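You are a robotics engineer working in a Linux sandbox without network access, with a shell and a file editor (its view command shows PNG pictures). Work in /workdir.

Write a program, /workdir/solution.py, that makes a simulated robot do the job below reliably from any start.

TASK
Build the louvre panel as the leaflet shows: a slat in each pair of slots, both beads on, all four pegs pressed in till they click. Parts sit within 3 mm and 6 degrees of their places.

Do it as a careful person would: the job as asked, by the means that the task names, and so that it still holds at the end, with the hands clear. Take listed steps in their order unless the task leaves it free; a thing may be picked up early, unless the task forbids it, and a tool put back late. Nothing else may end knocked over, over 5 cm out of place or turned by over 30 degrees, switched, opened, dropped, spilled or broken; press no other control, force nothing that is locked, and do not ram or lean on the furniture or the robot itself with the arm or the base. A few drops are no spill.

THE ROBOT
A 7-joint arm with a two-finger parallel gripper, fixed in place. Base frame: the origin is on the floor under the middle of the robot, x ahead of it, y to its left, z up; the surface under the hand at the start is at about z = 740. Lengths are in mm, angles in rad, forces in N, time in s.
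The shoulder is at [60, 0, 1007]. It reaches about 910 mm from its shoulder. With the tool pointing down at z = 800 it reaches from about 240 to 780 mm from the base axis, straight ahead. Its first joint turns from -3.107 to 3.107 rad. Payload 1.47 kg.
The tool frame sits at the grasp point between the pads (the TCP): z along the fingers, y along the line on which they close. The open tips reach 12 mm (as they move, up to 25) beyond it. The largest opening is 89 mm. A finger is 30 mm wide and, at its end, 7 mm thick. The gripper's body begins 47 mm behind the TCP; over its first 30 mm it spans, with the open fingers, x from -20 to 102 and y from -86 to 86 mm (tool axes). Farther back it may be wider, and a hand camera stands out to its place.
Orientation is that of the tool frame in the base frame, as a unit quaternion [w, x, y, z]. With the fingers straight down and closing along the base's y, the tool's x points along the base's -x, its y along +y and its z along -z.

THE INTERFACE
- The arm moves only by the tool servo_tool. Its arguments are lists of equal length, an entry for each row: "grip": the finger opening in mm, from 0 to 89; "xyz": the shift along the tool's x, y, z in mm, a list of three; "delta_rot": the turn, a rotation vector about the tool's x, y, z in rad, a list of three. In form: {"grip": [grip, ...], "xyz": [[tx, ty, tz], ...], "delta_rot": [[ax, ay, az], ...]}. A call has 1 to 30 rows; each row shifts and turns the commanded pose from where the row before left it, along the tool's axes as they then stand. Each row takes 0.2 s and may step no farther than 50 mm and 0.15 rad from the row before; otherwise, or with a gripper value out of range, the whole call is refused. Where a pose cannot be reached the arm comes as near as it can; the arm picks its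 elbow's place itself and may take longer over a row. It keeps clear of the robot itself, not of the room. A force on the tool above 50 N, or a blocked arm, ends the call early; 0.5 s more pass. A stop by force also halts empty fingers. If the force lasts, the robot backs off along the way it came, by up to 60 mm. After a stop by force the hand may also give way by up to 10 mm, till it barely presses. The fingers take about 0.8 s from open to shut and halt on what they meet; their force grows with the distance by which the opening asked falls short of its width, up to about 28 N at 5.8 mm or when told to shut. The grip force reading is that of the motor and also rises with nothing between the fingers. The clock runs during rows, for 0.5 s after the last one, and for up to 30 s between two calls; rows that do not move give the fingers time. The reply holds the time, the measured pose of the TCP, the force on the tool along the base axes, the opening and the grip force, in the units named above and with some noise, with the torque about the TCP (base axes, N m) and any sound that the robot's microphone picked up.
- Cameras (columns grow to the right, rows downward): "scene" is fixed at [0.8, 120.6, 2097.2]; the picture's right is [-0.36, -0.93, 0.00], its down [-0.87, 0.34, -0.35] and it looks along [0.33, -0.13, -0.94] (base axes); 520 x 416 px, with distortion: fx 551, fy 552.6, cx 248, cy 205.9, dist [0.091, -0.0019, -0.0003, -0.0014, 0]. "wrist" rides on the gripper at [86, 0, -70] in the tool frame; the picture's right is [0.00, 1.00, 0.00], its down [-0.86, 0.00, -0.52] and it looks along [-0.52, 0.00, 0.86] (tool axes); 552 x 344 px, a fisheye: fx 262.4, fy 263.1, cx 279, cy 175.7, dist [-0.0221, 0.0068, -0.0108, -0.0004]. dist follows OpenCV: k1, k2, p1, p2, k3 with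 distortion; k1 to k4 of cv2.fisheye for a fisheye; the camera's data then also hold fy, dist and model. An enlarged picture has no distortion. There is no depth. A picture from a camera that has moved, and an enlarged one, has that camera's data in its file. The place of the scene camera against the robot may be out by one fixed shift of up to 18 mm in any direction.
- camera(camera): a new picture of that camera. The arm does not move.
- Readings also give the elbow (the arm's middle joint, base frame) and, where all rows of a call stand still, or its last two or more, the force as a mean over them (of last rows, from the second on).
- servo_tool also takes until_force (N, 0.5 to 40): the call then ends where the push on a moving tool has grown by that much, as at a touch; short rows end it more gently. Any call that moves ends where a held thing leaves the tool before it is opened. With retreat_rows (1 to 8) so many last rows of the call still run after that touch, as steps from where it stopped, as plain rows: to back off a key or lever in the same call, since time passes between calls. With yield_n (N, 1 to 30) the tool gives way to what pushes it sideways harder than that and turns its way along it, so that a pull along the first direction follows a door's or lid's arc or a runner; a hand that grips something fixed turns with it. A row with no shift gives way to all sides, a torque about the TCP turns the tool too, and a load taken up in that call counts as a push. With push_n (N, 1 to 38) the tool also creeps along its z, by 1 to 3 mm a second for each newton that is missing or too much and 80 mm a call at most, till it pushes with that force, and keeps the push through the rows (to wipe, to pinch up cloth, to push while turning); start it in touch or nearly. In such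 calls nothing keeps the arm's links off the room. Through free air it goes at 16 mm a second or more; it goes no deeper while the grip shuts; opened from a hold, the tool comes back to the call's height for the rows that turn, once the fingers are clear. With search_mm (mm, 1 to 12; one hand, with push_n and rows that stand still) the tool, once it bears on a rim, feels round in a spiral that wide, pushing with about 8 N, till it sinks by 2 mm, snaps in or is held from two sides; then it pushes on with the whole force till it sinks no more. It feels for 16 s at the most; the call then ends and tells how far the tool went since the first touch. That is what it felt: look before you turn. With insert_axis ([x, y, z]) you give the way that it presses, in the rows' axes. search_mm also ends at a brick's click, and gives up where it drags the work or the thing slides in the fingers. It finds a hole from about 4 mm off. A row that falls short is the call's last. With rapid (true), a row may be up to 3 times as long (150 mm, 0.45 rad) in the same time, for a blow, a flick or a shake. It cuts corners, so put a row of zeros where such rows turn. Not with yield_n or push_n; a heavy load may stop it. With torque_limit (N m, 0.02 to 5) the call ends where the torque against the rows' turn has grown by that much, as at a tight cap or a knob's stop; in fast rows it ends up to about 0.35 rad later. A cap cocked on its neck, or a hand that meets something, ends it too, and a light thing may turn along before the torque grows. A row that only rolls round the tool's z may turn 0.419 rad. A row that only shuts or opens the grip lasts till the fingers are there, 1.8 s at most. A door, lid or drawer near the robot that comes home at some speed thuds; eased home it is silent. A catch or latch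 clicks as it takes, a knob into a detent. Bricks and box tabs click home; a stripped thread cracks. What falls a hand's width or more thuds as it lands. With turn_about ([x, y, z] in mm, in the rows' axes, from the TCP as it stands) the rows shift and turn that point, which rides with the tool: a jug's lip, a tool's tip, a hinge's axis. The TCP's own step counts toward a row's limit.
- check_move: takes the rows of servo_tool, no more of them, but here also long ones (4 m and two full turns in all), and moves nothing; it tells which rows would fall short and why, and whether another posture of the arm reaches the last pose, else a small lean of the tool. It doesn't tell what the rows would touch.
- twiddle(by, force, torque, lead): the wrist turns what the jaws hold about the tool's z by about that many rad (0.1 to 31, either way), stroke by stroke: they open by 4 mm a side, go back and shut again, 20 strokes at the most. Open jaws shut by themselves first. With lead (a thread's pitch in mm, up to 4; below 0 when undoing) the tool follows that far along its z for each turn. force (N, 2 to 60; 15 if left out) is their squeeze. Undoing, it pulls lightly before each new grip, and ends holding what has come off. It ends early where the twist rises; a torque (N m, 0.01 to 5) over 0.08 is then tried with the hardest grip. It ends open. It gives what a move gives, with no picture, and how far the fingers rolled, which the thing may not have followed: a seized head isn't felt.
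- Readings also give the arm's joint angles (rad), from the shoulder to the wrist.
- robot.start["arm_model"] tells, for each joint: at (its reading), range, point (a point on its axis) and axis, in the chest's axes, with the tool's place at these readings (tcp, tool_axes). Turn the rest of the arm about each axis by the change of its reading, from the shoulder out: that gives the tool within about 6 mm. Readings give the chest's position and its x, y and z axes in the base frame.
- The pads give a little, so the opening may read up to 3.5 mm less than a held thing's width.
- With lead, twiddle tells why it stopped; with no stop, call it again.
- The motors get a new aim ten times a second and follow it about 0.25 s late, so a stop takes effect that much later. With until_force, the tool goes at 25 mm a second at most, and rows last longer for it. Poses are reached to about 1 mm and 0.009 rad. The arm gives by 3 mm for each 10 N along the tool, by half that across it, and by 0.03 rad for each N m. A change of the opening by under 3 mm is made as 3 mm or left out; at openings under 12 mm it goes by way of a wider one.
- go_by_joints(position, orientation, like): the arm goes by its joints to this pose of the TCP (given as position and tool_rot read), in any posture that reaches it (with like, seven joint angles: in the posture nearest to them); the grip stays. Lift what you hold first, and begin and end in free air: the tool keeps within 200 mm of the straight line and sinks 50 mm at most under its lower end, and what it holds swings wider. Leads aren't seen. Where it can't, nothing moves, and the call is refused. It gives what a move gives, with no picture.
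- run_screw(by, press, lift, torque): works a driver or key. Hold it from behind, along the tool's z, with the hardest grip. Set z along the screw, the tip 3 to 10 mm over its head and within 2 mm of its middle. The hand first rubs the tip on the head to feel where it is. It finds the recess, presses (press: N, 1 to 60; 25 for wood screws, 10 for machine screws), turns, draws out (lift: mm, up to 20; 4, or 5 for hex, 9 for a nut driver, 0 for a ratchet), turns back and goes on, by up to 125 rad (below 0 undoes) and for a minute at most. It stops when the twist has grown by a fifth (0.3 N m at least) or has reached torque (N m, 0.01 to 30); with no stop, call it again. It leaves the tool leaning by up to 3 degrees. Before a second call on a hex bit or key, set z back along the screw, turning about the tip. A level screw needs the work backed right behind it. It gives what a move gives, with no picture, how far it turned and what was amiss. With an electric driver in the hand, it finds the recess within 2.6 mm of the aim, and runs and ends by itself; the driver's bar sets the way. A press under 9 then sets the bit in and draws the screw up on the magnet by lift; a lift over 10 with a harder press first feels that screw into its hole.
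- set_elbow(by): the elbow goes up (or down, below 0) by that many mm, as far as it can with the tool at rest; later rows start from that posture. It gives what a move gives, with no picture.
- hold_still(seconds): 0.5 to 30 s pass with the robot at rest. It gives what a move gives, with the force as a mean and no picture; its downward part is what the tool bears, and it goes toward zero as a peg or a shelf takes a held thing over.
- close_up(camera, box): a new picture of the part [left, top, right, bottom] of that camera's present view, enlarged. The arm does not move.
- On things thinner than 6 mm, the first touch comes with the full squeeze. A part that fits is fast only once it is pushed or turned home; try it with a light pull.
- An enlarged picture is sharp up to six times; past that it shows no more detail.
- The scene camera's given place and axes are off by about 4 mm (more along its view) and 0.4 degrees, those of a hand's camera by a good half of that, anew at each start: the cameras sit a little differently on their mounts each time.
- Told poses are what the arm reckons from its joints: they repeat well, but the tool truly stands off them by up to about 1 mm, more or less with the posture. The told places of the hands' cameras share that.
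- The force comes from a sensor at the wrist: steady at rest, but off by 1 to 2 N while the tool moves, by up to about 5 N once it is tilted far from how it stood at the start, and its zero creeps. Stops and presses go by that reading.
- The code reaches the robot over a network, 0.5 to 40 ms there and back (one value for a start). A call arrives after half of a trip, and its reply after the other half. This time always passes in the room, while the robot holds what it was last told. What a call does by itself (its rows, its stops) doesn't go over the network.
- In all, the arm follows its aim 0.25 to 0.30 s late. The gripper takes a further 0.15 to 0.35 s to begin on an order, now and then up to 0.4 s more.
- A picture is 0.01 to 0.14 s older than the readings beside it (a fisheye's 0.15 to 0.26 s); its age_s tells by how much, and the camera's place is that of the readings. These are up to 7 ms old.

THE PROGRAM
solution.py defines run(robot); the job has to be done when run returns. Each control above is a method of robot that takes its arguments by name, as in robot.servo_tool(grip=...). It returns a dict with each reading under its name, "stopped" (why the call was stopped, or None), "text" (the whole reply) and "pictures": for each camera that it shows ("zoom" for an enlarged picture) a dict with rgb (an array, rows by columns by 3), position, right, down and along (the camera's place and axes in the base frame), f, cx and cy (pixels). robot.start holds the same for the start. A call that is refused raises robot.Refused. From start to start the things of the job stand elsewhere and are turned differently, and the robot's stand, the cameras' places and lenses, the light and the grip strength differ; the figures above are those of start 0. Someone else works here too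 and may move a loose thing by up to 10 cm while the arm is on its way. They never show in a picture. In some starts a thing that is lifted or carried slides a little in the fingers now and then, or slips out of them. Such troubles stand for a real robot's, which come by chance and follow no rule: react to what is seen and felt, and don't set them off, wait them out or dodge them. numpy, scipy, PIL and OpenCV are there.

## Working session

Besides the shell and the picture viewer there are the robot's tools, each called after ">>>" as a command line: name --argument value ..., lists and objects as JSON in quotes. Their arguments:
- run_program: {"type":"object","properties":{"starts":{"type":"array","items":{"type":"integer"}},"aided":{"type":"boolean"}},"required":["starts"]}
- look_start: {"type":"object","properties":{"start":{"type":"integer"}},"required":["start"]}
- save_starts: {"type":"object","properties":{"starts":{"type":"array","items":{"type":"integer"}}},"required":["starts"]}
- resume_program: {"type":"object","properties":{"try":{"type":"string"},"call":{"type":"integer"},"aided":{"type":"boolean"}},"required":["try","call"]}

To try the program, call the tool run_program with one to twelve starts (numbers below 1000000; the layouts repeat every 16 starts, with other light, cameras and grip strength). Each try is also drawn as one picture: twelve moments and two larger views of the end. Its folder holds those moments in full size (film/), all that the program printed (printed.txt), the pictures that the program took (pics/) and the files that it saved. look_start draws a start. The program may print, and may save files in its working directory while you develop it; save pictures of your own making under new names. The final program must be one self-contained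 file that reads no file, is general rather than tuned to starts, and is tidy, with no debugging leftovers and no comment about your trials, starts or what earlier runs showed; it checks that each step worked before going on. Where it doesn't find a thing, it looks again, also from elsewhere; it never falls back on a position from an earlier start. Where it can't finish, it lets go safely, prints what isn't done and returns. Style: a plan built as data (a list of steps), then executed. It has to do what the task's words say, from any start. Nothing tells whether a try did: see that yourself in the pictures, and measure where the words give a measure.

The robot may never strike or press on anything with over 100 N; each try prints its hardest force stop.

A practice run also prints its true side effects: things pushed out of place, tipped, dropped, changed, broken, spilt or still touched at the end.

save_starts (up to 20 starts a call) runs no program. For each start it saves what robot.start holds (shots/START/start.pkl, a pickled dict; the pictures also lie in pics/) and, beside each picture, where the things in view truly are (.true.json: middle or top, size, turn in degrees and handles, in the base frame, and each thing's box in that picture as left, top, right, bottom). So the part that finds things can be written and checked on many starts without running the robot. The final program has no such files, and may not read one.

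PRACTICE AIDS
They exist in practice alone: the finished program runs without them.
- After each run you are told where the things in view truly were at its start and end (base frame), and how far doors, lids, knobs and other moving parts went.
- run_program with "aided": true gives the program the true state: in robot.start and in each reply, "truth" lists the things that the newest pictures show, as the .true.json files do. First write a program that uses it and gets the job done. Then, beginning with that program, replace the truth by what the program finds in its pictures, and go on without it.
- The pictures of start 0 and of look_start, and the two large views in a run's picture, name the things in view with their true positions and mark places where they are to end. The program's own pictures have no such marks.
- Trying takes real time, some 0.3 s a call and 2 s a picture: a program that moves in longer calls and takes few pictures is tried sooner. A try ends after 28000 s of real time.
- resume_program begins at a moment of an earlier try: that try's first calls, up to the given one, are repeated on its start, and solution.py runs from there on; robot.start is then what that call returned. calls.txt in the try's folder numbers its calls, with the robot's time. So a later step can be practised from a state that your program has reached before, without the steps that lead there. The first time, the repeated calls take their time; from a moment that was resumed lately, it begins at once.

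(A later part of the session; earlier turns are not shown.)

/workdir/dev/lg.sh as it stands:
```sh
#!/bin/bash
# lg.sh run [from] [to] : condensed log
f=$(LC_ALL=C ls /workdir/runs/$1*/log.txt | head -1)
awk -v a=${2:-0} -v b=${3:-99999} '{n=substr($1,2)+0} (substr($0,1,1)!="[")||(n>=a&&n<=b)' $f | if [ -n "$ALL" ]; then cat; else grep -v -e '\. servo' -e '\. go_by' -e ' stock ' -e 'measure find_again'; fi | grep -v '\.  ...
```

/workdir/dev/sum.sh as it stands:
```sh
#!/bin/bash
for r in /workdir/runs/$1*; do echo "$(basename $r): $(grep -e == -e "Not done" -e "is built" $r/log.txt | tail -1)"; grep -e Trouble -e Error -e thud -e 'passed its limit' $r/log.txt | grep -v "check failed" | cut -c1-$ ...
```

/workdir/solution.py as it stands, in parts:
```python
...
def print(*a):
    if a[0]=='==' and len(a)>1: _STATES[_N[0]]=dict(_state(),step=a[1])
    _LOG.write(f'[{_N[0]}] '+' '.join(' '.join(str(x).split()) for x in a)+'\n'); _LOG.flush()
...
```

>>> run_program --starts '[3036,3037,3038,3039,3040,3041,3042,3043,3044,3045,3046,3047]' --aided true

```text
start 3036: the program ran to its end; ended at 757 s after 523 calls; force stops 0; side effects: none; picture: runs/051_start3036/film.png
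truly, at the start (base frame, mm): louvre slat middle [477.0, 489.0, 763.0], turned -93.0 degrees; louvre slat middle [475.0, 457.0, 763.0], turned -93.0 degrees; louvre slat middle [474.0, 425.0, 763.0], turned -93.0 degrees; louvre slat middle [472.0, 394.0, 763.0], turned -93.0 degrees; louvre slat middle [470.0, 362.0, 763.0], turned -93.0 degrees; louvre slat middle [468.0, 330.0, 763.0], turned -93.0 degrees; louvre slat middle [466.0, 298.0, 763.0], turned -93.0 degrees; louvre bead middle [382.0, -174.0, 747.0], turned -176.0 degrees; louvre bead middle [713.0, -293.0, 747.0], turned 122.0 degrees; bead peg middle [528.0, -449.0, 746.0], turned -88.0 degrees; bead peg middle [361.0, -235.0, 746.0], turned 60.0 degrees; bead peg middle [289.0, -251.0, 746.0], turned 178.0 degrees; bead peg middle [575.0, -42.0, 746.0], turned -170.0 degrees; louvre frame middle [453.0, 59.0, 759.0], turned -93.0 degrees
truly, at the end (base frame, mm): louvre slat middle [447.0, -48.0, 759.0], turned -93.0 degrees; louvre slat middle [449.0, -12.0, 759.0], turned -93.0 degrees; louvre slat middle [452.0, 24.0, 759.0], turned -93.0 degrees; louvre slat middle [456.0, 96.0, 759.0], turned -93.0 degrees; louvre slat middle [453.0, 60.0, 759.0], turned -93.0 degrees; louvre slat middle [458.0, 132.0, 759.0], turned -93.0 degrees; louvre slat middle [460.0, 168.0, 759.0], turned -93.0 degrees; louvre bead middle [380.0, 64.0, 782.0], turned 87.0 degrees; louvre bead middle [527.0, 55.0, 782.0], turned -93.0 degrees; bead peg middle [525.0, -45.0, 782.0], turned 14.0 degrees; bead peg middle [537.0, 155.0, 782.0], turned 120.0 degrees; bead peg middle [369.0, -36.0, 782.0], turned 17.0 degrees; bead peg middle [381.0, 164.0, 782.0], turned 45.0 degrees; louvre frame middle [453.0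, 60.0, 759.0], turned -93.0 degrees; leaflet middle [775.0, 128.0, 873.0], turned -77.0 degrees

start 3037: the program ran to its end; ended at 908 s after 629 calls; force stops 0; side effects: none; picture: runs/051_start3037/film.png
truly, at the start (base frame, mm): louvre slat middle [534.0, 482.0, 763.0], turned -90.0 degrees; louvre slat middle [533.0, 450.0, 763.0], turned -90.0 degrees; louvre slat middle [533.0, 418.0, 763.0], turned -90.0 degrees; louvre slat middle [533.0, 386.0, 763.0], turned -90.0 degrees; louvre slat middle [533.0, 354.0, 763.0], turned -90.0 degrees; louvre slat middle [533.0, 322.0, 763.0], turned -90.0 degrees; louvre slat middle [533.0, 290.0, 763.0], turned -90.0 degrees; louvre bead middle [536.0, -290.0, 747.0], turned 177.0 degrees; louvre bead middle [631.0, -206.0, 747.0], turned 12.0 degrees; bead peg middle [470.0, -405.0, 746.0], turned 139.0 degrees; bead peg middle [389.0, -224.0, 746.0], turned 158.0 degrees; bead peg middle [580.0, -413.0, 746.0], turned 168.0 degrees; bead peg middle [395.0, -468.0, 746.0], turned 155.0 degrees; louvre frame middle [532.0, 51.0, 759.0], turned -90.0 degrees
truly, at the end (base frame, mm): louvre slat middle [531.0, -56.0, 759.0], turned -90.0 degrees; louvre slat middle [531.0, -20.0, 759.0], turned -90.0 degrees; louvre slat middle [532.0, 16.0, 759.0], turned -90.0 degrees; louvre slat middle [532.0, 52.0, 759.0], turned -90.0 degrees; louvre slat middle [532.0, 88.0, 759.0], turned -90.0 degrees; louvre slat middle [533.0, 124.0, 759.0], turned -90.0 degrees; louvre slat middle [533.0, 160.0, 759.0], turned -90.0 degrees; louvre bead middle [458.0, 53.0, 782.0], turned 89.0 degrees; louvre bead middle [606.0, 52.0, 782.0], turned -90.0 degrees; bead peg middle [453.0, -47.0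, 782.0], turned 14.0 degrees; bead peg middle [455.0, 153.0, 782.0], turned 29.0 degrees; bead peg middle [611.0, 151.0, 782.0], turned 150.0 degrees; bead peg middle [609.0, -49.0, 782.0], turned 120.0 degrees; louvre frame middle [532.0, 52.0, 759.0], turned -90.0 degrees; leaflet middle [883.0, 104.0, 873.0], turned -87.0 degrees

start 3038: the program ran to its end; ended at 930 s after 639 calls; force stops 0; side effects: none; picture: runs/051_start3038/film.png
truly, at the start (base frame, mm): louvre slat middle [609.0, 386.0, 763.0], turned -97.0 degrees; louvre slat middle [605.0, 355.0, 763.0], turned -97.0 degrees; louvre slat middle [601.0, 323.0, 763.0], turned -97.0 degrees; louvre slat middle [597.0, 291.0, 763.0], turned -97.0 degrees; louvre slat middle [594.0, 259.0, 763.0], turned -97.0 degrees; louvre slat middle [590.0, 227.0, 763.0], turned -97.0 degrees; louvre slat middle [586.0, 196.0, 763.0], turned -97.0 degrees; louvre bead middle [488.0, -266.0, 747.0], turned 163.0 degrees; louvre bead middle [511.0, -338.0, 747.0], turned -7.0 degrees; bead peg middle [789.0, -347.0, 746.0], turned -28.0 degrees; bead peg middle [403.0, -520.0, 746.0], turned -40.0 degrees; bead peg middle [525.0, -516.0, 746.0], turned -66.0 degrees; bead peg middle [438.0, -375.0, 746.0], turned -165.0 degrees
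truly, at the end (base frame, mm): louvre slat middle [543.0, -148.0, 759.0], turned -97.0 degrees; louvre slat middle [548.0, -112.0, 759.0], turned -97.0 degrees; louvre slat middle [552.0, -77.0, 759.0], turned -97.0 degrees; louvre slat middle [557.0, -41.0, 759.0], turned -97.0 degrees; louvre slat middle [562.0, -5.0, 759.0], turned -97.0 degrees; louvre slat middle [566.0, 31.0, 759.0], turned -97.0 degrees; louvre slat middle [571.0, 66.0, 759.0], turned -97.0 degrees; louvre bead middle [484.0, -32.0, 782.0], turned 83.0 degrees; louvre bead middle [630.0, -51.0, 782.0], turned -97.0 degrees; bead peg middle [647.0, 48.0, 782.0], turned -105.0 degrees; bead peg middle [621.0, -150.0, 782.0], turned -149.0 degrees; bead peg middle [467.0, -130.0, 783.0], turned -30.0 degrees; bead peg middle [492.0, 68.0, 782.0], turned 29.0 degrees; louvre frame middle [557.0, -41.0, 759.0], turned -97.0 degrees; leaflet middle [817.0, 10.0, 873.0], turned -106.0 degrees

start 3039: the program ran to its end; ended at 834 s after 583 calls; force stops 0; side effects: none; picture: runs/051_start3039/film.png
truly, at the start (base frame, mm): louvre slat middle [490.0, 268.0, 763.0], turned -97.0 degrees; louvre slat middle [486.0, 236.0, 763.0], turned -97.0 degrees; louvre slat middle [482.0, 205.0, 763.0], turned -97.0 degrees; louvre slat middle [478.0, 173.0, 763.0], turned -97.0 degrees; louvre slat middle [474.0, 141.0, 763.0], turned -97.0 degrees; louvre slat middle [470.0, 109.0, 763.0], turned -97.0 degrees; louvre slat middle [466.0, 78.0, 763.0], turned -97.0 degrees; louvre bead middle [352.0, -392.0, 747.0], turned 175.0 degrees; louvre bead middle [374.0, -448.0, 747.0], turned -9.0 degrees; bead peg middle [275.0, -150.0, 746.0], turned -113.0 degrees;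 bead peg middle [448.0, -360.0, 746.0], turned -139.0 degrees; bead peg middle [218.0, -492.0, 746.0], turned 113.0 degrees; bead peg middle [541.0, -384.0, 746.0], turned -58.0 degrees; louvre frame middle [438.0, -160.0, 759.0], turned -97.0 degrees; leaflet middle [776.0, -237.0, 873.0], turned -100.0 degrees
truly, at the end (base frame, mm): louvre slat middle [423.0, -266.0, 759.0], turned -97.0 degrees; louvre slat middle [428.0, -230.0, 759.0], turned -97.0 degrees; louvre slat middle [432.0, -195.0, 759.0], turned -97.0 degrees; louvre slat middle [437.0, -159.0, 759.0], turned -97.0 degrees; louvre slat middle [442.0, -123.0, 759.0], turned -97.0 degrees; louvre slat middle [445.0, -87.0, 759.0], turned -97.0 degrees; louvre slat middle [450.0, -52.0, 759.0], turned -97.0 degrees; louvre bead middle [510.0, -168.0, 782.0], turned -97.0 degrees; louvre bead middle [364.0, -150.0, 782.0], turned 83.0 degrees; bead peg middle [372.0, -50.0, 782.0], turned -34.0 degrees; bead peg middle [527.0, -69.0, 782.0], turned 0.0 degrees; bead peg middle [502.0, -268.0, 781.0], turned 75.0 degrees; bead peg middle [347.0, -249.0, 782.0], turned -180.0 degrees; louvre frame middle [437.0, -159.0, 759.0], turned -97.0 degrees; leaflet middle [776.0, -237.0, 873.0], turned -100.0 degrees

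start 3040: the program ran to its end; ended at 931 s after 643 calls; force stops 0; side effects: none; picture: runs/051_start3040/film.png
truly, at the start (base frame, mm): louvre slat middle [516.0, 378.0, 763.0], turned -95.0 degrees; louvre slat middle [513.0, 346.0, 763.0], turned -95.0 degrees; louvre slat middle [510.0, 314.0, 763.0], turned -95.0 degrees; louvre slat middle [508.0, 282.0, 763.0], turned -95.0 degrees; louvre slat middle [505.0, 251.0, 763.0], turned -95.0 degrees; louvre slat middle [503.0, 219.0, 763.0], turned -95.0 degrees; louvre slat middle [500.0, 187.0, 763.0], turned -95.0 degrees; louvre bead middle [451.0, -290.0, 747.0], turned 175.0 degrees; louvre bead middle [530.0, -359.0, 747.0], turned 169.0 degrees; bead peg middle [347.0, -382.0, 746.0], turned -169.0 degrees; bead peg middle [324.0, -448.0, 746.0], turned 101.0 degrees; bead peg middle [332.0, -172.0, 746.0], turned 150.0 degrees; bead peg middle [633.0, -222.0, 746.0], turned 92.0 degrees; louvre frame middle [480.0, -51.0, 759.0], turned -95.0 degrees; leaflet middle [811.0, 56.0, 873.0], turned -91.0 degrees
truly, at the end (base frame, mm): louvre slat middle [470.0, -158.0, 759.0], turned -95.0 degrees; louvre slat middle [474.0, -122.0, 759.0], turned -95.0 degrees; louvre slat middle [476.0, -87.0, 759.0], turned -95.0 degrees; louvre slat middle [480.0, -51.0, 759.0], turned -95.0 degrees; louvre slat middle [486.0, 21.0, 759.0], turned -95.0 degrees; louvre slat middle [483.0, -15.0, 759.0], turned -95.0 degrees; louvre slat middle [489.0, 57.0, 759.0], turned -95.0 degrees; louvre bead middle [553.0, -58.0, 782.0], turned -95.0 degrees; louvre bead middle [406.0, -45.0, 782.0], turned 85.0 degrees; bead peg middle [393.0, -144.0, 783.0], turned -16.0 degrees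; bead peg middle [548.0, -157.0, 782.0], turned 90.0 degrees; bead peg middle [411.0, 56.0, 782.0], turned 30.0 degrees; bead peg middle [566.0, 42.0, 783.0], turned 1.0 degrees; louvre frame middle [480.0, -51.0, 759.0], turned -95.0 degrees; leaflet middle [811.0, 56.0, 873.0], turned -91.0 degrees

start 3041: the program ran to its end; ended at 862 s after 594 calls; force stops 0; side effects: none; picture: runs/051_start3041/film.png
truly, at the start (base frame, mm): louvre slat middle [429.0, 523.0, 763.0], turned -84.0 degrees; louvre slat middle [432.0, 491.0, 763.0], turned -84.0 degrees; louvre slat middle [436.0, 459.0, 763.0], turned -84.0 degrees; louvre slat middle [439.0, 427.0, 763.0], turned -84.0 degrees; louvre slat middle [443.0, 395.0, 763.0], turned -84.0 degrees; louvre slat middle [447.0, 364.0, 763.0], turned -84.0 degrees; louvre slat middle [450.0, 332.0, 763.0], turned -84.0 degrees; louvre bead middle [536.0, -147.0, 747.0], turned -178.0 degrees; louvre bead middle [461.0, -222.0, 747.0], turned 4.0 degrees; bead peg middle [594.0, -353.0, 746.0], turned -76.0 degrees; bead peg middle [365.0, -18.0, 746.0], turned 146.0 degrees; bead peg middle [704.0, -219.0, 746.0], turned 64.0 degrees; bead peg middle [438.0, -373.0, 746.0], turned 163.0 degrees; louvre frame middle [477.0, 94.0, 759.0], turned -84.0 degrees; leaflet middle [800.0, 98.0, 873.0], turned -79.0 degrees
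truly, at the end (base frame, mm): louvre slat middle [490.0, -12.0, 759.0], turned -84.0 degrees; louvre slat middle [485.0, 24.0, 759.0], turned -84.0 degrees; louvre slat middle [482.0, 60.0, 759.0], turned -84.0 degrees; louvre slat middle [474.0, 131.0, 759.0], turned -84.0 degrees; louvre slat middle [478.0, 96.0, 759.0], turned -84.0 degrees; louvre slat middle [470.0, 167.0, 759.0], turned -84.0 degrees; louvre slat middle [465.0, 203.0, 759.0], turned -84.0 degrees; louvre bead middle [551.0, 104.0, 782.0], turned -84.0 degrees; louvre bead middle [404.0, 88.0, 782.0], turned 97.0 degrees; bead peg middle [411.0, -13.0, 783.0], turned -135.0 degrees; bead peg middle [389.0, 186.0, 782.0], turned -173.0 degrees; bead peg middle [544.0, 203.0, 782.0], turned 89.0 degrees; bead peg middle [566.0, 5.0, 783.0], turned 15.0 degrees; louvre frame middle [477.0, 95.0, 759.0], turned -84.0 degrees; leaflet middle [800.0, 98.0, 873.0], turned -79.0 degrees

start 3042: the program ran to its end; ended at 1063 s after 721 calls; force stops 0; side effects: none; picture: runs/051_start3042/film.png
truly, at the start (base frame, mm): louvre slat middle [528.0, 486.0, 763.0], turned -96.0 degrees; louvre slat middle [524.0, 455.0, 763.0], turned -96.0 degrees; louvre slat middle [521.0, 423.0, 763.0], turned -96.0 degrees; louvre slat middle [517.0, 391.0, 763.0], turned -96.0 degrees; louvre slat middle [514.0, 359.0, 763.0], turned -96.0 degrees; louvre slat middle [510.0, 327.0, 763.0], turned -96.0 degrees; louvre slat middle [507.0, 296.0, 763.0], turned -96.0 degrees; louvre bead middle [448.0, -184.0, 747.0], turned 173.0 degrees; louvre bead middle [457.0, -237.0, 747.0], turned -7.0 degrees; bead peg middle [677.0, -323.0, 746.0], turned -40.0 degrees; bead peg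 middle [594.0, -127.0, 746.0], turned 63.0 degrees; bead peg middle [442.0, -371.0, 746.0], turned -130.0 degrees; bead peg middle [414.0, -279.0, 746.0], turned 118.0 degrees; louvre frame middle [480.0, 58.0, 759.0], turned -96.0 degrees
truly, at the end (base frame, mm): louvre slat middle [467.0, -49.0, 759.0], turned -96.0 degrees; louvre slat middle [472.0, -13.0, 759.0], turned 84.0 degrees; louvre slat middle [476.0, 23.0, 759.0], turned -96.0 degrees; louvre slat middle [479.0, 58.0, 759.0], turned -96.0 degrees; louvre slat middle [484.0, 94.0, 759.0], turned -96.0 degrees; louvre slat middle [488.0, 130.0, 759.0], turned -96.0 degrees; louvre slat middle [492.0, 166.0, 759.0], turned -96.0 degrees; louvre bead middle [553.0, 50.0, 782.0], turned -96.0 degrees; louvre bead middle [406.0, 66.0, 782.0], turned 84.0 degrees; bead peg middle [391.0, -33.0, 782.0], turned -15.0 degrees; bead peg middle [413.0, 166.0, 783.0], turned 46.0 degrees; bead peg middle [546.0, -50.0, 782.0], turned -105.0 degrees; bead peg middle [568.0, 149.0, 782.0], turned 134.0 degrees; louvre frame middle [480.0, 58.0, 759.0], turned -96.0 degrees; leaflet middle [792.0, 123.0, 873.0], turned -113.0 degrees

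start 3043: the program ran to its end; ended at 924 s after 633 calls; force stops 0; side effects: none; picture: runs/051_start3043/film.png
truly, at the start (base frame, mm): louvre slat middle [512.0, 406.0, 763.0], turned -95.0 degrees; louvre slat middle [510.0, 374.0, 763.0], turned -95.0 degrees; louvre slat middle [507.0, 342.0, 763.0], turned -95.0 degrees; louvre slat middle [504.0, 310.0, 763.0], turned -95.0 degrees; louvre slat middle [501.0, 278.0, 763.0], turned -95.0 degrees; louvre slat middle [499.0, 246.0, 763.0], turned -95.0 degrees; louvre slat middle [496.0, 214.0, 763.0], turned -95.0 degrees; louvre bead middle [557.0, -532.0, 747.0], turned 8.0 degrees; louvre bead middle [403.0, -340.0, 747.0], turned -4.0 degrees; bead peg middle [271.0, -276.0, 746.0], turned -179.0 degrees; bead peg middle [334.0, -221.0, 746.0], turned -93.0 degrees; bead peg middle [404.0, -285.0, 746.0], turned -59.0 degrees; bead peg middle [296.0, -456.0, 746.0], turned -158.0 degrees; louvre frame middle [476.0, -24.0, 759.0], turned -95.0 degrees
truly, at the end (base frame, mm): louvre slat middle [465.0, -130.0, 759.0], turned -95.0 degrees; louvre slat middle [469.0, -95.0, 759.0], turned -95.0 degrees; louvre slat middle [472.0, -59.0, 759.0], turned -95.0 degrees; louvre slat middle [476.0, -23.0, 759.0], turned -95.0 degrees; louvre slat middle [478.0, 13.0, 759.0], turned -95.0 degrees; louvre slat middle [482.0, 49.0, 759.0], turned -95.0 degrees; louvre slat middle [486.0, 85.0, 759.0], turned -95.0 degrees; louvre bead middle [402.0, -17.0, 782.0], turned 85.0 degrees; louvre bead middle [549.0, -30.0, 782.0], turned -95.0 degrees; bead peg middle [562.0, 69.0, 782.0], turned 91.0 degrees; bead peg middle [388.0, -115.0, 782.0], turned -30.0 degrees;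 bead peg middle [407.0, 84.0, 782.0], turned 165.0 degrees; bead peg middle [543.0, -130.0, 782.0], turned 104.0 degrees; louvre frame middle [475.0, -23.0, 759.0], turned -95.0 degrees; leaflet middle [828.0, 54.0, 873.0], turned -76.0 degrees

start 3044: the program ran to its end; ended at 855 s after 592 calls; force stops 0; side effects: none; picture: runs/051_start3044/film.png
truly, at the start (base frame, mm): louvre slat middle [631.0, 464.0, 763.0], turned -91.0 degrees; louvre slat middle [630.0, 432.0, 763.0], turned -91.0 degrees; louvre slat middle [630.0, 400.0, 763.0], turned -91.0 degrees; louvre slat middle [629.0, 368.0, 763.0], turned -91.0 degrees; louvre slat middle [628.0, 336.0, 763.0], turned -91.0 degrees; louvre slat middle [627.0, 304.0, 763.0], turned -91.0 degrees; louvre slat middle [627.0, 272.0, 763.0], turned -91.0 degrees; louvre bead middle [560.0, -199.0, 747.0], turned -12.0 degrees; louvre bead middle [455.0, -421.0, 747.0], turned 88.0 degrees; bead peg middle [721.0, -434.0, 746.0], turned -27.0 degrees; bead peg middle [736.0, -173.0, 746.0], turned -135.0 degrees; bead peg middle [701.0, -291.0, 746.0], turned -110.0 degrees; bead peg middle [451.0, -54.0, 746.0], turned -145.0 degrees; louvre frame middle [621.0, 33.0, 759.0], turned -91.0 degrees
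truly, at the end (base frame, mm): louvre slat middle [618.0, -74.0, 759.0], turned -91.0 degrees; louvre slat middle [619.0, -38.0, 759.0], turned -91.0 degrees; louvre slat middle [620.0, -2.0, 759.0], turned -91.0 degrees; louvre slat middle [621.0, 34.0, 759.0], turned -91.0 degrees; louvre slat middle [622.0, 70.0, 759.0], turned -91.0 degrees; louvre slat middle [622.0, 106.0, 759.0], turned -91.0 degrees; louvre slat middle [624.0, 142.0, 759.0], turned -91.0 degrees; louvre bead middle [547.0, 36.0, 782.0], turned 89.0 degrees; louvre bead middle [695.0, 32.0, 782.0], turned -91.0 degrees; bead peg middle [696.0, -68.0, 782.0], turned -135.0 degrees; bead peg middle [701.0, 132.0, 783.0], turned 180.0 degrees; bead peg middle [540.0, -64.0, 782.0], turned 60.0 degrees; bead peg middle [545.0, 135.0, 782.0], turned 179.0 degrees; louvre frame middle [621.0, 34.0, 759.0], turned -91.0 degrees; leaflet middle [955.0, -84.0, 873.0], turned -90.0 degrees

start 3045: the program ran to its end; ended at 913 s after 613 calls; force stops 0; side effects: none; picture: runs/051_start3045/film.png
truly, at the start (base frame, mm): louvre slat middle [472.0, 324.0, 763.0], turned -91.0 degrees; louvre slat middle [471.0, 292.0, 763.0], turned -91.0 degrees; louvre slat middle [470.0, 260.0, 763.0], turned -91.0 degrees; louvre slat middle [469.0, 228.0, 763.0], turned -91.0 degrees; louvre slat middle [469.0, 196.0, 763.0], turned -91.0 degrees; louvre slat middle [468.0, 164.0, 763.0], turned -91.0 degrees; louvre slat middle [467.0, 132.0, 763.0], turned -91.0 degrees; louvre bead middle [395.0, -341.0, 747.0], turned -17.0 degrees; louvre bead middle [439.0, -577.0, 747.0], turned -170.0 degrees; bead peg middle [628.0, -434.0, 746.0], turned -154.0 degrees; bead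 peg middle [291.0, -95.0, 746.0], turned -180.0 degrees; bead peg middle [666.0, -358.0, 746.0], turned -52.0 degrees; bead peg middle [629.0, -166.0, 746.0], turned 87.0 degrees
truly, at the end (base frame, mm): louvre slat middle [458.0, -214.0, 759.0], turned -92.0 degrees; louvre slat middle [459.0, -178.0, 759.0], turned -92.0 degrees; louvre slat middle [460.0, -142.0, 759.0], turned -92.0 degrees; louvre slat middle [461.0, -106.0, 759.0], turned -92.0 degrees; louvre slat middle [463.0, -34.0, 759.0], turned -92.0 degrees; louvre slat middle [462.0, -70.0, 759.0], turned -92.0 degrees; louvre slat middle [465.0, 2.0, 759.0], turned -92.0 degrees; louvre bead middle [535.0, -109.0, 782.0], turned -92.0 degrees; louvre bead middle [388.0, -105.0, 782.0], turned 88.0 degrees; bead peg middle [536.0, -209.0, 783.0], turned 31.0 degrees; bead peg middle [386.0, -4.0, 782.0], turned 14.0 degrees; bead peg middle [380.0, -204.0, 782.0], turned -45.0 degrees; bead peg middle [542.0, -9.0, 782.0], turned 90.0 degrees; louvre frame middle [461.0, -107.0, 759.0], turned -92.0 degrees; leaflet middle [807.0, -54.0, 873.0], turned -89.0 degrees

start 3046: the program ran to its end; ended at 996 s after 684 calls; force stops 0; side effects: none; picture: runs/051_start3046/film.png
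truly, at the start (base frame, mm): louvre slat middle [460.0, 403.0, 763.0], turned -90.0 degrees; louvre slat middle [460.0, 371.0, 763.0], turned -90.0 degrees; louvre slat middle [459.0, 339.0, 763.0], turned -90.0 degrees; louvre slat middle [459.0, 307.0, 763.0], turned -90.0 degrees; louvre slat middle [459.0, 275.0, 763.0], turned -90.0 degrees; louvre slat middle [459.0, 243.0, 763.0], turned -90.0 degrees; louvre slat middle [459.0, 211.0, 763.0], turned -90.0 degrees; louvre bead middle [491.0, -261.0, 747.0], turned -177.0 degrees; louvre bead middle [594.0, -448.0, 747.0], turned 69.0 degrees; bead peg middle [320.0, -423.0, 746.0], turned -18.0 degrees; bead peg middle [630.0, -192.0, 746.0], turned 116.0 degrees; bead peg middle [319.0, -492.0, 746.0], turned -169.0 degrees; bead peg middle [475.0, -506.0, 746.0], turned 108.0 degrees; louvre frame middle [459.0, -28.0, 759.0], turned -90.0 degrees; leaflet middle [799.0, -1.0, 873.0], turned -84.0 degrees
truly, at the end (base frame, mm): louvre slat middle [458.0, -100.0, 759.0], turned -90.0 degrees; louvre slat middle [458.0, -136.0, 759.0], turned -90.0 degrees; louvre slat middle [458.0, -64.0, 759.0], turned -90.0 degrees; louvre slat middle [458.0, -28.0, 759.0], turned -90.0 degrees; louvre slat middle [459.0, 8.0, 759.0], turned -90.0 degrees; louvre slat middle [459.0, 44.0, 759.0], turned -90.0 degrees; louvre slat middle [459.0, 80.0, 759.0], turned -90.0 degrees; louvre bead middle [532.0, -29.0, 782.0], turned -91.0 degrees; louvre bead middle [384.0, -28.0, 782.0], turned 90.0 degrees; bead peg middle [537.0, 71.0, 782.0], turned -90.0 degrees; bead peg middle [381.0, 72.0, 782.0], turned 30.0 degrees; bead peg middle [379.0, -128.0, 781.0], turned -31.0 degrees; bead peg middle [535.0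, -129.0, 782.0], turned 0.0 degrees; louvre frame middle [458.0, -28.0, 759.0], turned -90.0 degrees; leaflet middle [799.0, -1.0, 873.0], turned -84.0 degrees

start 3047: the program ran to its end; ended at 853 s after 603 calls; force stops 0; side effects: none; picture: runs/051_start3047/film.png
truly, at the start (base frame, mm): louvre slat middle [510.0, 305.0, 763.0], turned -95.0 degrees; louvre slat middle [508.0, 273.0, 763.0], turned -95.0 degrees; louvre slat middle [505.0, 241.0, 763.0], turned -95.0 degrees; louvre slat middle [502.0, 209.0, 763.0], turned -95.0 degrees; louvre slat middle [499.0, 177.0, 763.0], turned -95.0 degrees; louvre slat middle [496.0, 145.0, 763.0], turned -95.0 degrees; louvre slat middle [493.0, 113.0, 763.0], turned -95.0 degrees; louvre bead middle [301.0, -351.0, 747.0], turned 90.0 degrees; louvre bead middle [566.0, -457.0, 747.0], turned 175.0 degrees; bead peg middle [399.0, -400.0, 746.0], turned 41.0 degrees; bead peg middle [546.0, -533.0, 746.0], turned 142.0 degrees; bead peg middle [630.0, -341.0, 746.0], turned -40.0 degrees; bead peg middle [594.0, -554.0, 746.0], turned 102.0 degrees; louvre frame middle [472.0, -125.0, 759.0], turned -95.0 degrees
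truly, at the end (base frame, mm): louvre slat middle [462.0, -231.0, 759.0], turned -95.0 degrees; louvre slat middle [466.0, -196.0, 759.0], turned -95.0 degrees; louvre slat middle [469.0, -160.0, 759.0], turned -95.0 degrees; louvre slat middle [472.0, -124.0, 759.0], turned -95.0 degrees; louvre slat middle [475.0, -88.0, 759.0], turned -95.0 degrees; louvre slat middle [478.0, -52.0, 759.0], turned -95.0 degrees; louvre slat middle [481.0, -16.0, 759.0], turned -95.0 degrees; louvre bead middle [398.0, -117.0, 782.0], turned 85.0 degrees; louvre bead middle [545.0, -130.0, 782.0], turned -95.0 degrees; bead peg middle [558.0, -31.0, 782.0], turned -75.0 degrees; bead peg middle [385.0, -217.0, 782.0], turned -8.0 degrees; bead peg middle [403.0, -18.0, 782.0], turned 14.0 degrees; bead peg middle [540.0, -230.0, 783.0], turned 89.0 degrees; louvre frame middle [471.0, -124.0, 759.0], turned -95.0 degrees; leaflet middle [834.0, -160.0, 873.0], turned -81.0 degrees
```

```bash
cd /workdir && dev/sum.sh 051 | grep -v "is built"; for r in runs/051*; do echo -n "$(grep '\] press' $r/log.txt | awk '{printf "%s", $NF}') "; done; echo; grep -ho "'heard': '[^']*'" runs/051*/log.txt | sort | uniq -c; ./build.sh; cat build.sh; sed -n 1,112p solution.py; grep -n "#" solution.py | grep -v -e '# ---' | cut -c1-150; grep -n -e "print(" -e "truth" -e "open(" solution.py
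```

```text
    [356] Trouble: the holes of the beads are not seen over those of the frame
    [333] Trouble: the peg left the fingers
    [266] Trouble: the bead left the fingers
    [414] Trouble: the peg left the fingers
    [187] Trouble: the slat left the fingers
    [250] Trouble: the slat left the fingers
    [254] Trouble: the fingers met something over the bead
    [542] Trouble: the peg left the fingers
    [202] Trouble: the slat left the fingers
    [307] Trouble: the slat is no longer where it was
1234 1234 1234 1234 1234 1234 1234 1234 1234 1234 1234 1234 
     48 'heard': 'snap'
#!/bin/bash
# ./build.sh [dev files...]  -> solution.py   (without dev files, lines marked #dev are left out)
cd /workdir
if [ $# -gt 0 ]; then cat src/*.py "$@" > solution.py; else cat src/*.py | grep -v '#dev$' > solution.py; fi
python3 dev/lint.py
"""Builds the louvre panel: seven slats, two beads, four pegs.

Everything is found with the wrist camera, which is calibrated on the frame's
four holes. Poses are 4 x 4 matrices in the base frame, lengths are in mm.
"""
import collections
import contextlib
import functools
import itertools

import cv2
import numpy as np
from scipy.ndimage import gaussian_filter1d
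from scipy.optimize import least_squares
from scipy.spatial import cKDTree
from scipy.spatial.transform import Rotation

X, Y, Z = np.eye(3)
DEG = np.pi / 180


class Trouble(Exception):
    """A step did not work out."""


# ---------------------------------------------------------------- geometry

def unit(v):
    return v / np.linalg.norm(v, axis=-1, keepdims=True)


def level(v):
    """The horizontal direction of a vector."""
    return unit(np.array([v[0], v[1], 0.0]))


def heading(v):
    return np.arctan2(v[1], v[0])


def pose(place=(0, 0, 0), axes=np.eye(3)):
    result = np.eye(4)
    result[:3, :3], result[:3, 3] = axes, place
    return result


def pose_yz(place, y, z):
    return pose(place, np.column_stack([np.cross(y, z), y, z]))


def shift(x=0.0, y=0.0, z=0.0):
    return pose((x, y, z))


def turn(axis, angle):
    return pose(axes=Rotation.from_rotvec(axis * angle).as_matrix())


def nudge(step):
    """The pose of a shift (first three numbers) and a turn (last three)."""
    return pose(step[:3], Rotation.from_rotvec(step[3:]).as_matrix())


def inverse(a):
    return pose(-a[:3, :3].T @ a[:3, 3], a[:3, :3].T)


def step_between(a, b):
    """The step for which a @ nudge(step) is b."""
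    change = inverse(a) @ b
    return np.r_[change[:3, 3], Rotation.from_matrix(change[:3, :3]).as_rotvec()]


def apart(a, b):
    """The distance and the angle between two poses."""
    step = step_between(a, b)
    return np.linalg.norm(step[:3]), np.linalg.norm(step[3:])


def moved(a, points):
    return np.asarray(points, float) @ a[:3, :3].T + a[:3, 3]


def corners(xs, ys, zs):
    return np.array(list(itertools.product(xs, ys, zs)), float)


def box_skin(xs, ys, zs, pitch):
    """Points all over the surface of a box."""
    ticks = [np.linspace(a, b, int(np.ceil(abs(b - a) / pitch)) + 1) for a, b in (xs, ys, zs)]
    points = np.stack(np.meshgrid(*ticks), -1).reshape(-1, 3)
    return points[((points == points.min(0)) | (points == points.max(0))).any(1)]


class Box:
    """A solid box, given by its ranges in the axes of a pose."""

    def __init__(self, where, xs, ys, zs):
        ranges = np.array([xs, ys, zs], float)
        self.into = inverse(where @ pose(ranges.mean(1)))
        self.half = np.ptp(ranges, axis=1) / 2
        self.top = moved(where, corners(*ranges))[:, 2].max()

    def distance(self, points):
        beyond = np.abs(moved(self.into, points)) - self.half
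        return np.linalg.norm(np.maximum(beyond, 0), axis=-1) + np.minimum(beyond.max(-1), 0)


# ------------------------------------------------------------------- parts

TABLE_Z = 740.0      # first guess; measured together with the frame
TABLE_TINT = np.array([0.88, 1.0, 1.2])
111:TABLE_Z = 740.0      # first guess; measured together with the frame
114:PAD_HALF = 15.5      # half the width of a finger
115:HOVER = 50.0         # height over a grasp for the last look
117:# The frame's axes: origin amid its holes on the rebate's floor, x along the
118:# beads toward the side that the slots lean to, z up.
120:FRAME_PLAY = 3.5     # the most that the frame can shift between its cleats
124:SLAT_SEAT = 19.4     # from a slot's mouth down to the middle of its slat
125:COMB_OFFSET = 48.0   # from the rack's middle line to either comb
129:PANEL_HOLES = corners((-100, 100), (-78.5, 78.5), (BEAD_HEIGHT,))  # with the beads against the rim
132:PEG_CAUGHT = 12.2    # till it is this deep in its hole, a peg springs back
133:PEG_SLOPE = 9 * DEG  # a lying peg rests on its head and its tip
168:SHANK = Part("peg", "brown", [turned([(6.5, 3.5), (31, 3.5)])], [], [])  # less the chamfer, which mirrors the bead
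170:COMB = Part("rack", "brown",  # the piece of the rack around one slat
172:CLEATS = Part("cleats", "brown",  # they hold the frame, with some play
224:        self.low[3] = 0.65  # short of the stretched elbow
916:        self.held = None  # a Thing in the tool's axes
918:        self.taken_from = None  # the held part's pose at the grasp
919:        self.last_seen = None  # the part in work, as last known
920:        self.missing = []  # parts that went astray, each with a point to look for it at
921:        self.blocked = []  # poses of the tool that it could not get to
923:    # Keeping clear.
1002:    # Looking.
1097:    # Handling.
1162:        view.colours["pale"] = np.minimum(view.colours["pale"] + view.colours["wood"], 1)  # tinted by the frame
1635:    view.colours["brown"] = ramp((red - green) / (red + green + 0.05), 0.03, 0.2)  # the bead tints the hue
1700:        # The arm gives sideways under load, which cocks the peg: steer against that, and rock a peg that binds.
1738:    if not laid and abs(stray.where[2, 1]) > 0.82:  # level fingers also catch a slat that lies nearly flat
409:def footprint(part, rest, grain):
447:            score = cv2.filter2D(shown, -1, footprint(part, turn(Z, yaw) @ rest, grain),
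1779:        print(f"Trouble: {trouble}")
1801:    print("Not done: " + ", ".join(step.name for step in left) if left else "The panel is built.")
```

```bash
cd /workdir && r=$(grep -l "holes of the beads" runs/051*/log.txt | cut -d/ -f2); echo $r; W=170 N=40 dev/lg.sh $r 300 372; r=$(grep -l "met something" runs/051*/log.txt | cut -d/ -f2); ALL=1 W=170 N=12 dev/lg.sh $r 250 255
```

```text
051_start3038
[301] measure check_hold bead grade 0.97 [ 0.15 -0.05 -0.29] [-0. -0.07 0.23] true-fit [ 0.2 -0.2 1. ] tilt 0
[303] bead at [-4.87 -3.11 7.42] [0.1 0.01 0. ]
[304] bead at [ 0.74 -2.83 7.32] [-2.44 0.19 0.5 ]
[305] bead at [ 1.6 -2.8 0.3] [-0.99 -0.13 -0.2 ]
[306] bead at [0.46 1.22 0.6 ] [ 1.19 -3.78 -0.2 ]
[313] follow [-0.38 -3.44] 0.10 [(0, [-6.2, -3.8]), (1, [0.2, 0.8]), (2, [5.6, -4.3]), (3, [-0.2, 0.8])]
[316] follow [-0.1 0.69] -0.07 [(0, [0.0, 1.3]), (1, [0.1, 0.1]), (2, [-0.1, 1.0]), (3, [-0.1, 0.2])]
[316] measure push_bead bead grade 0.85 [-0.07 5.29 0. ] [0. 0. 0.05] true-fit [-0.1 0.6 -0.5] tilt 0
[316] measure push_bead bead grade 1.00 [0.06 3.96 0. ] [ 0. 0. -0.09] true-fit [-0.5 -0.7 -0.5] tilt 0
[320] bead pushed -1.0434949961231268 6.203744396217808 [ 4.9 -1. 2. ]
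[327] follow [-0.03 -0.19] -0.01 [(0, [-0.1, 1.1]), (1, [0.2, 0.1]), (2, [-0.1, 1.1]), (3, [-0.1, 0.3])]
[327] measure push_bead bead grade 0.88 [-0.07 5.25 0. ] [0. 0. 0.07] true-fit [-0.1 0.8 -0.5] tilt 0
[327] measure push_bead bead grade 1.00 [0.09 3.96 0. ] [ 0. 0. -0.04] true-fit [-0.6 -0.9 -0.5] tilt 0
[331] bead pushed -1.0442504617324782 5.582590623067096 [ 5.1 -0.9 2.2]
[338] follow [-0.04 1.06] -0.24 [(0, [0.1, -0.1]), (2, [0.2, 0.5]), (3, [-0.3, -0.1])]
[338] measure push_bead bead grade 0.81 [-0.25 4.4 0. ] [0. 0. 0.33] true-fit [-0.2 0.6 -0.5] tilt 0
[342] bead pushed -0.6010753707583792 7.558960502871059 [-3.9 0.9 2.2]
[345] measure push_bead bead grade 1.00 [-0.12 4.86 0. ] [0. 0. 0.16] true-fit [-0.7 -0.7 -0.5] tilt 0
[349] bead pushed -0.13736281042018467 5.564944879692339 [ 4.4 -0.1 1.8]
[356] follow [-0.09 0.31] 0.17 [(0, [-0.0, -0.5]), (1, [0.1, 0.4]), (2, [-0.1, -0.4])]
[356] measure push_bead bead grade 0.96 [0.09 5.54 0. ] [ 0. 0. -0.02] true-fit [ 0.5 1.2 -0.5] tilt 0
[356] measure push_bead bead grade 0.99 [0.12 5.49 0. ] [0. 0. 0.] true-fit [-0.8 -1.1 -0.5] tilt 0
[356] Trouble: the holes of the beads are not seen over those of the frame
[359] follow [-0.26 -0. ] -0.06 [(0, [-5.8, -5.9]), (1, [0.1, 0.8]), (2, [6.0, -5.5]), (3, [-0.1, 0.8])]
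[362] follow [0.09 0.38] 0.04 [(0, [0.1, -0.4]), (1, [0.1, 0.5]), (2, [0.0, -0.3]), (3, [-0.2, 0.4])]
[362] == fit peg 1
[365] follow [-0.01 -0.18] -0.01 [(0, [0.2, -0.3]), (1, [0.1, 0.5]), (2, [-0.0, -0.2]), (3, [-0.2, 0.4])]
[250] . go_by t 362.2 [377.9, -337.9, 820.5] F [-0.1, 0.4, -0.2] w 56.0   
[252] measure find_again bead grade 1.00 [-0.13 -0.04 0. ] [0. 0. 0.03] true-fit [-0.1 -0.3 -0.1] tilt 0
[253] . servo t 365.5 [378.1, -337.7, 816.3] F [-0.1, 0.3, -0.2] w 36.0   
[254] . servo t 368.4 [378.1, -338.0, 778.5] F [-0.2, 0.2, 0.2] w 36.0 touch stopped in row 12: TOUCHED 
[254] Trouble: the fingers met something over the bead
[255] . servo t 369.6 [378.3, -338.0, 783.9] F [-0.3, 0.2, -0.3] w 36.0   
```

```bash
cd /workdir && ./build.sh && cp solution.py tmp/solution_052.py && wc -l solution.py && awk 'length>120' solution.py | wc -l && python3 -c "import solution; print(len(solution.PLAN))" && grep -c '#dev' solution.py; rm -rf __pycache__
```

```text
1801 solution.py
0
14
0
```

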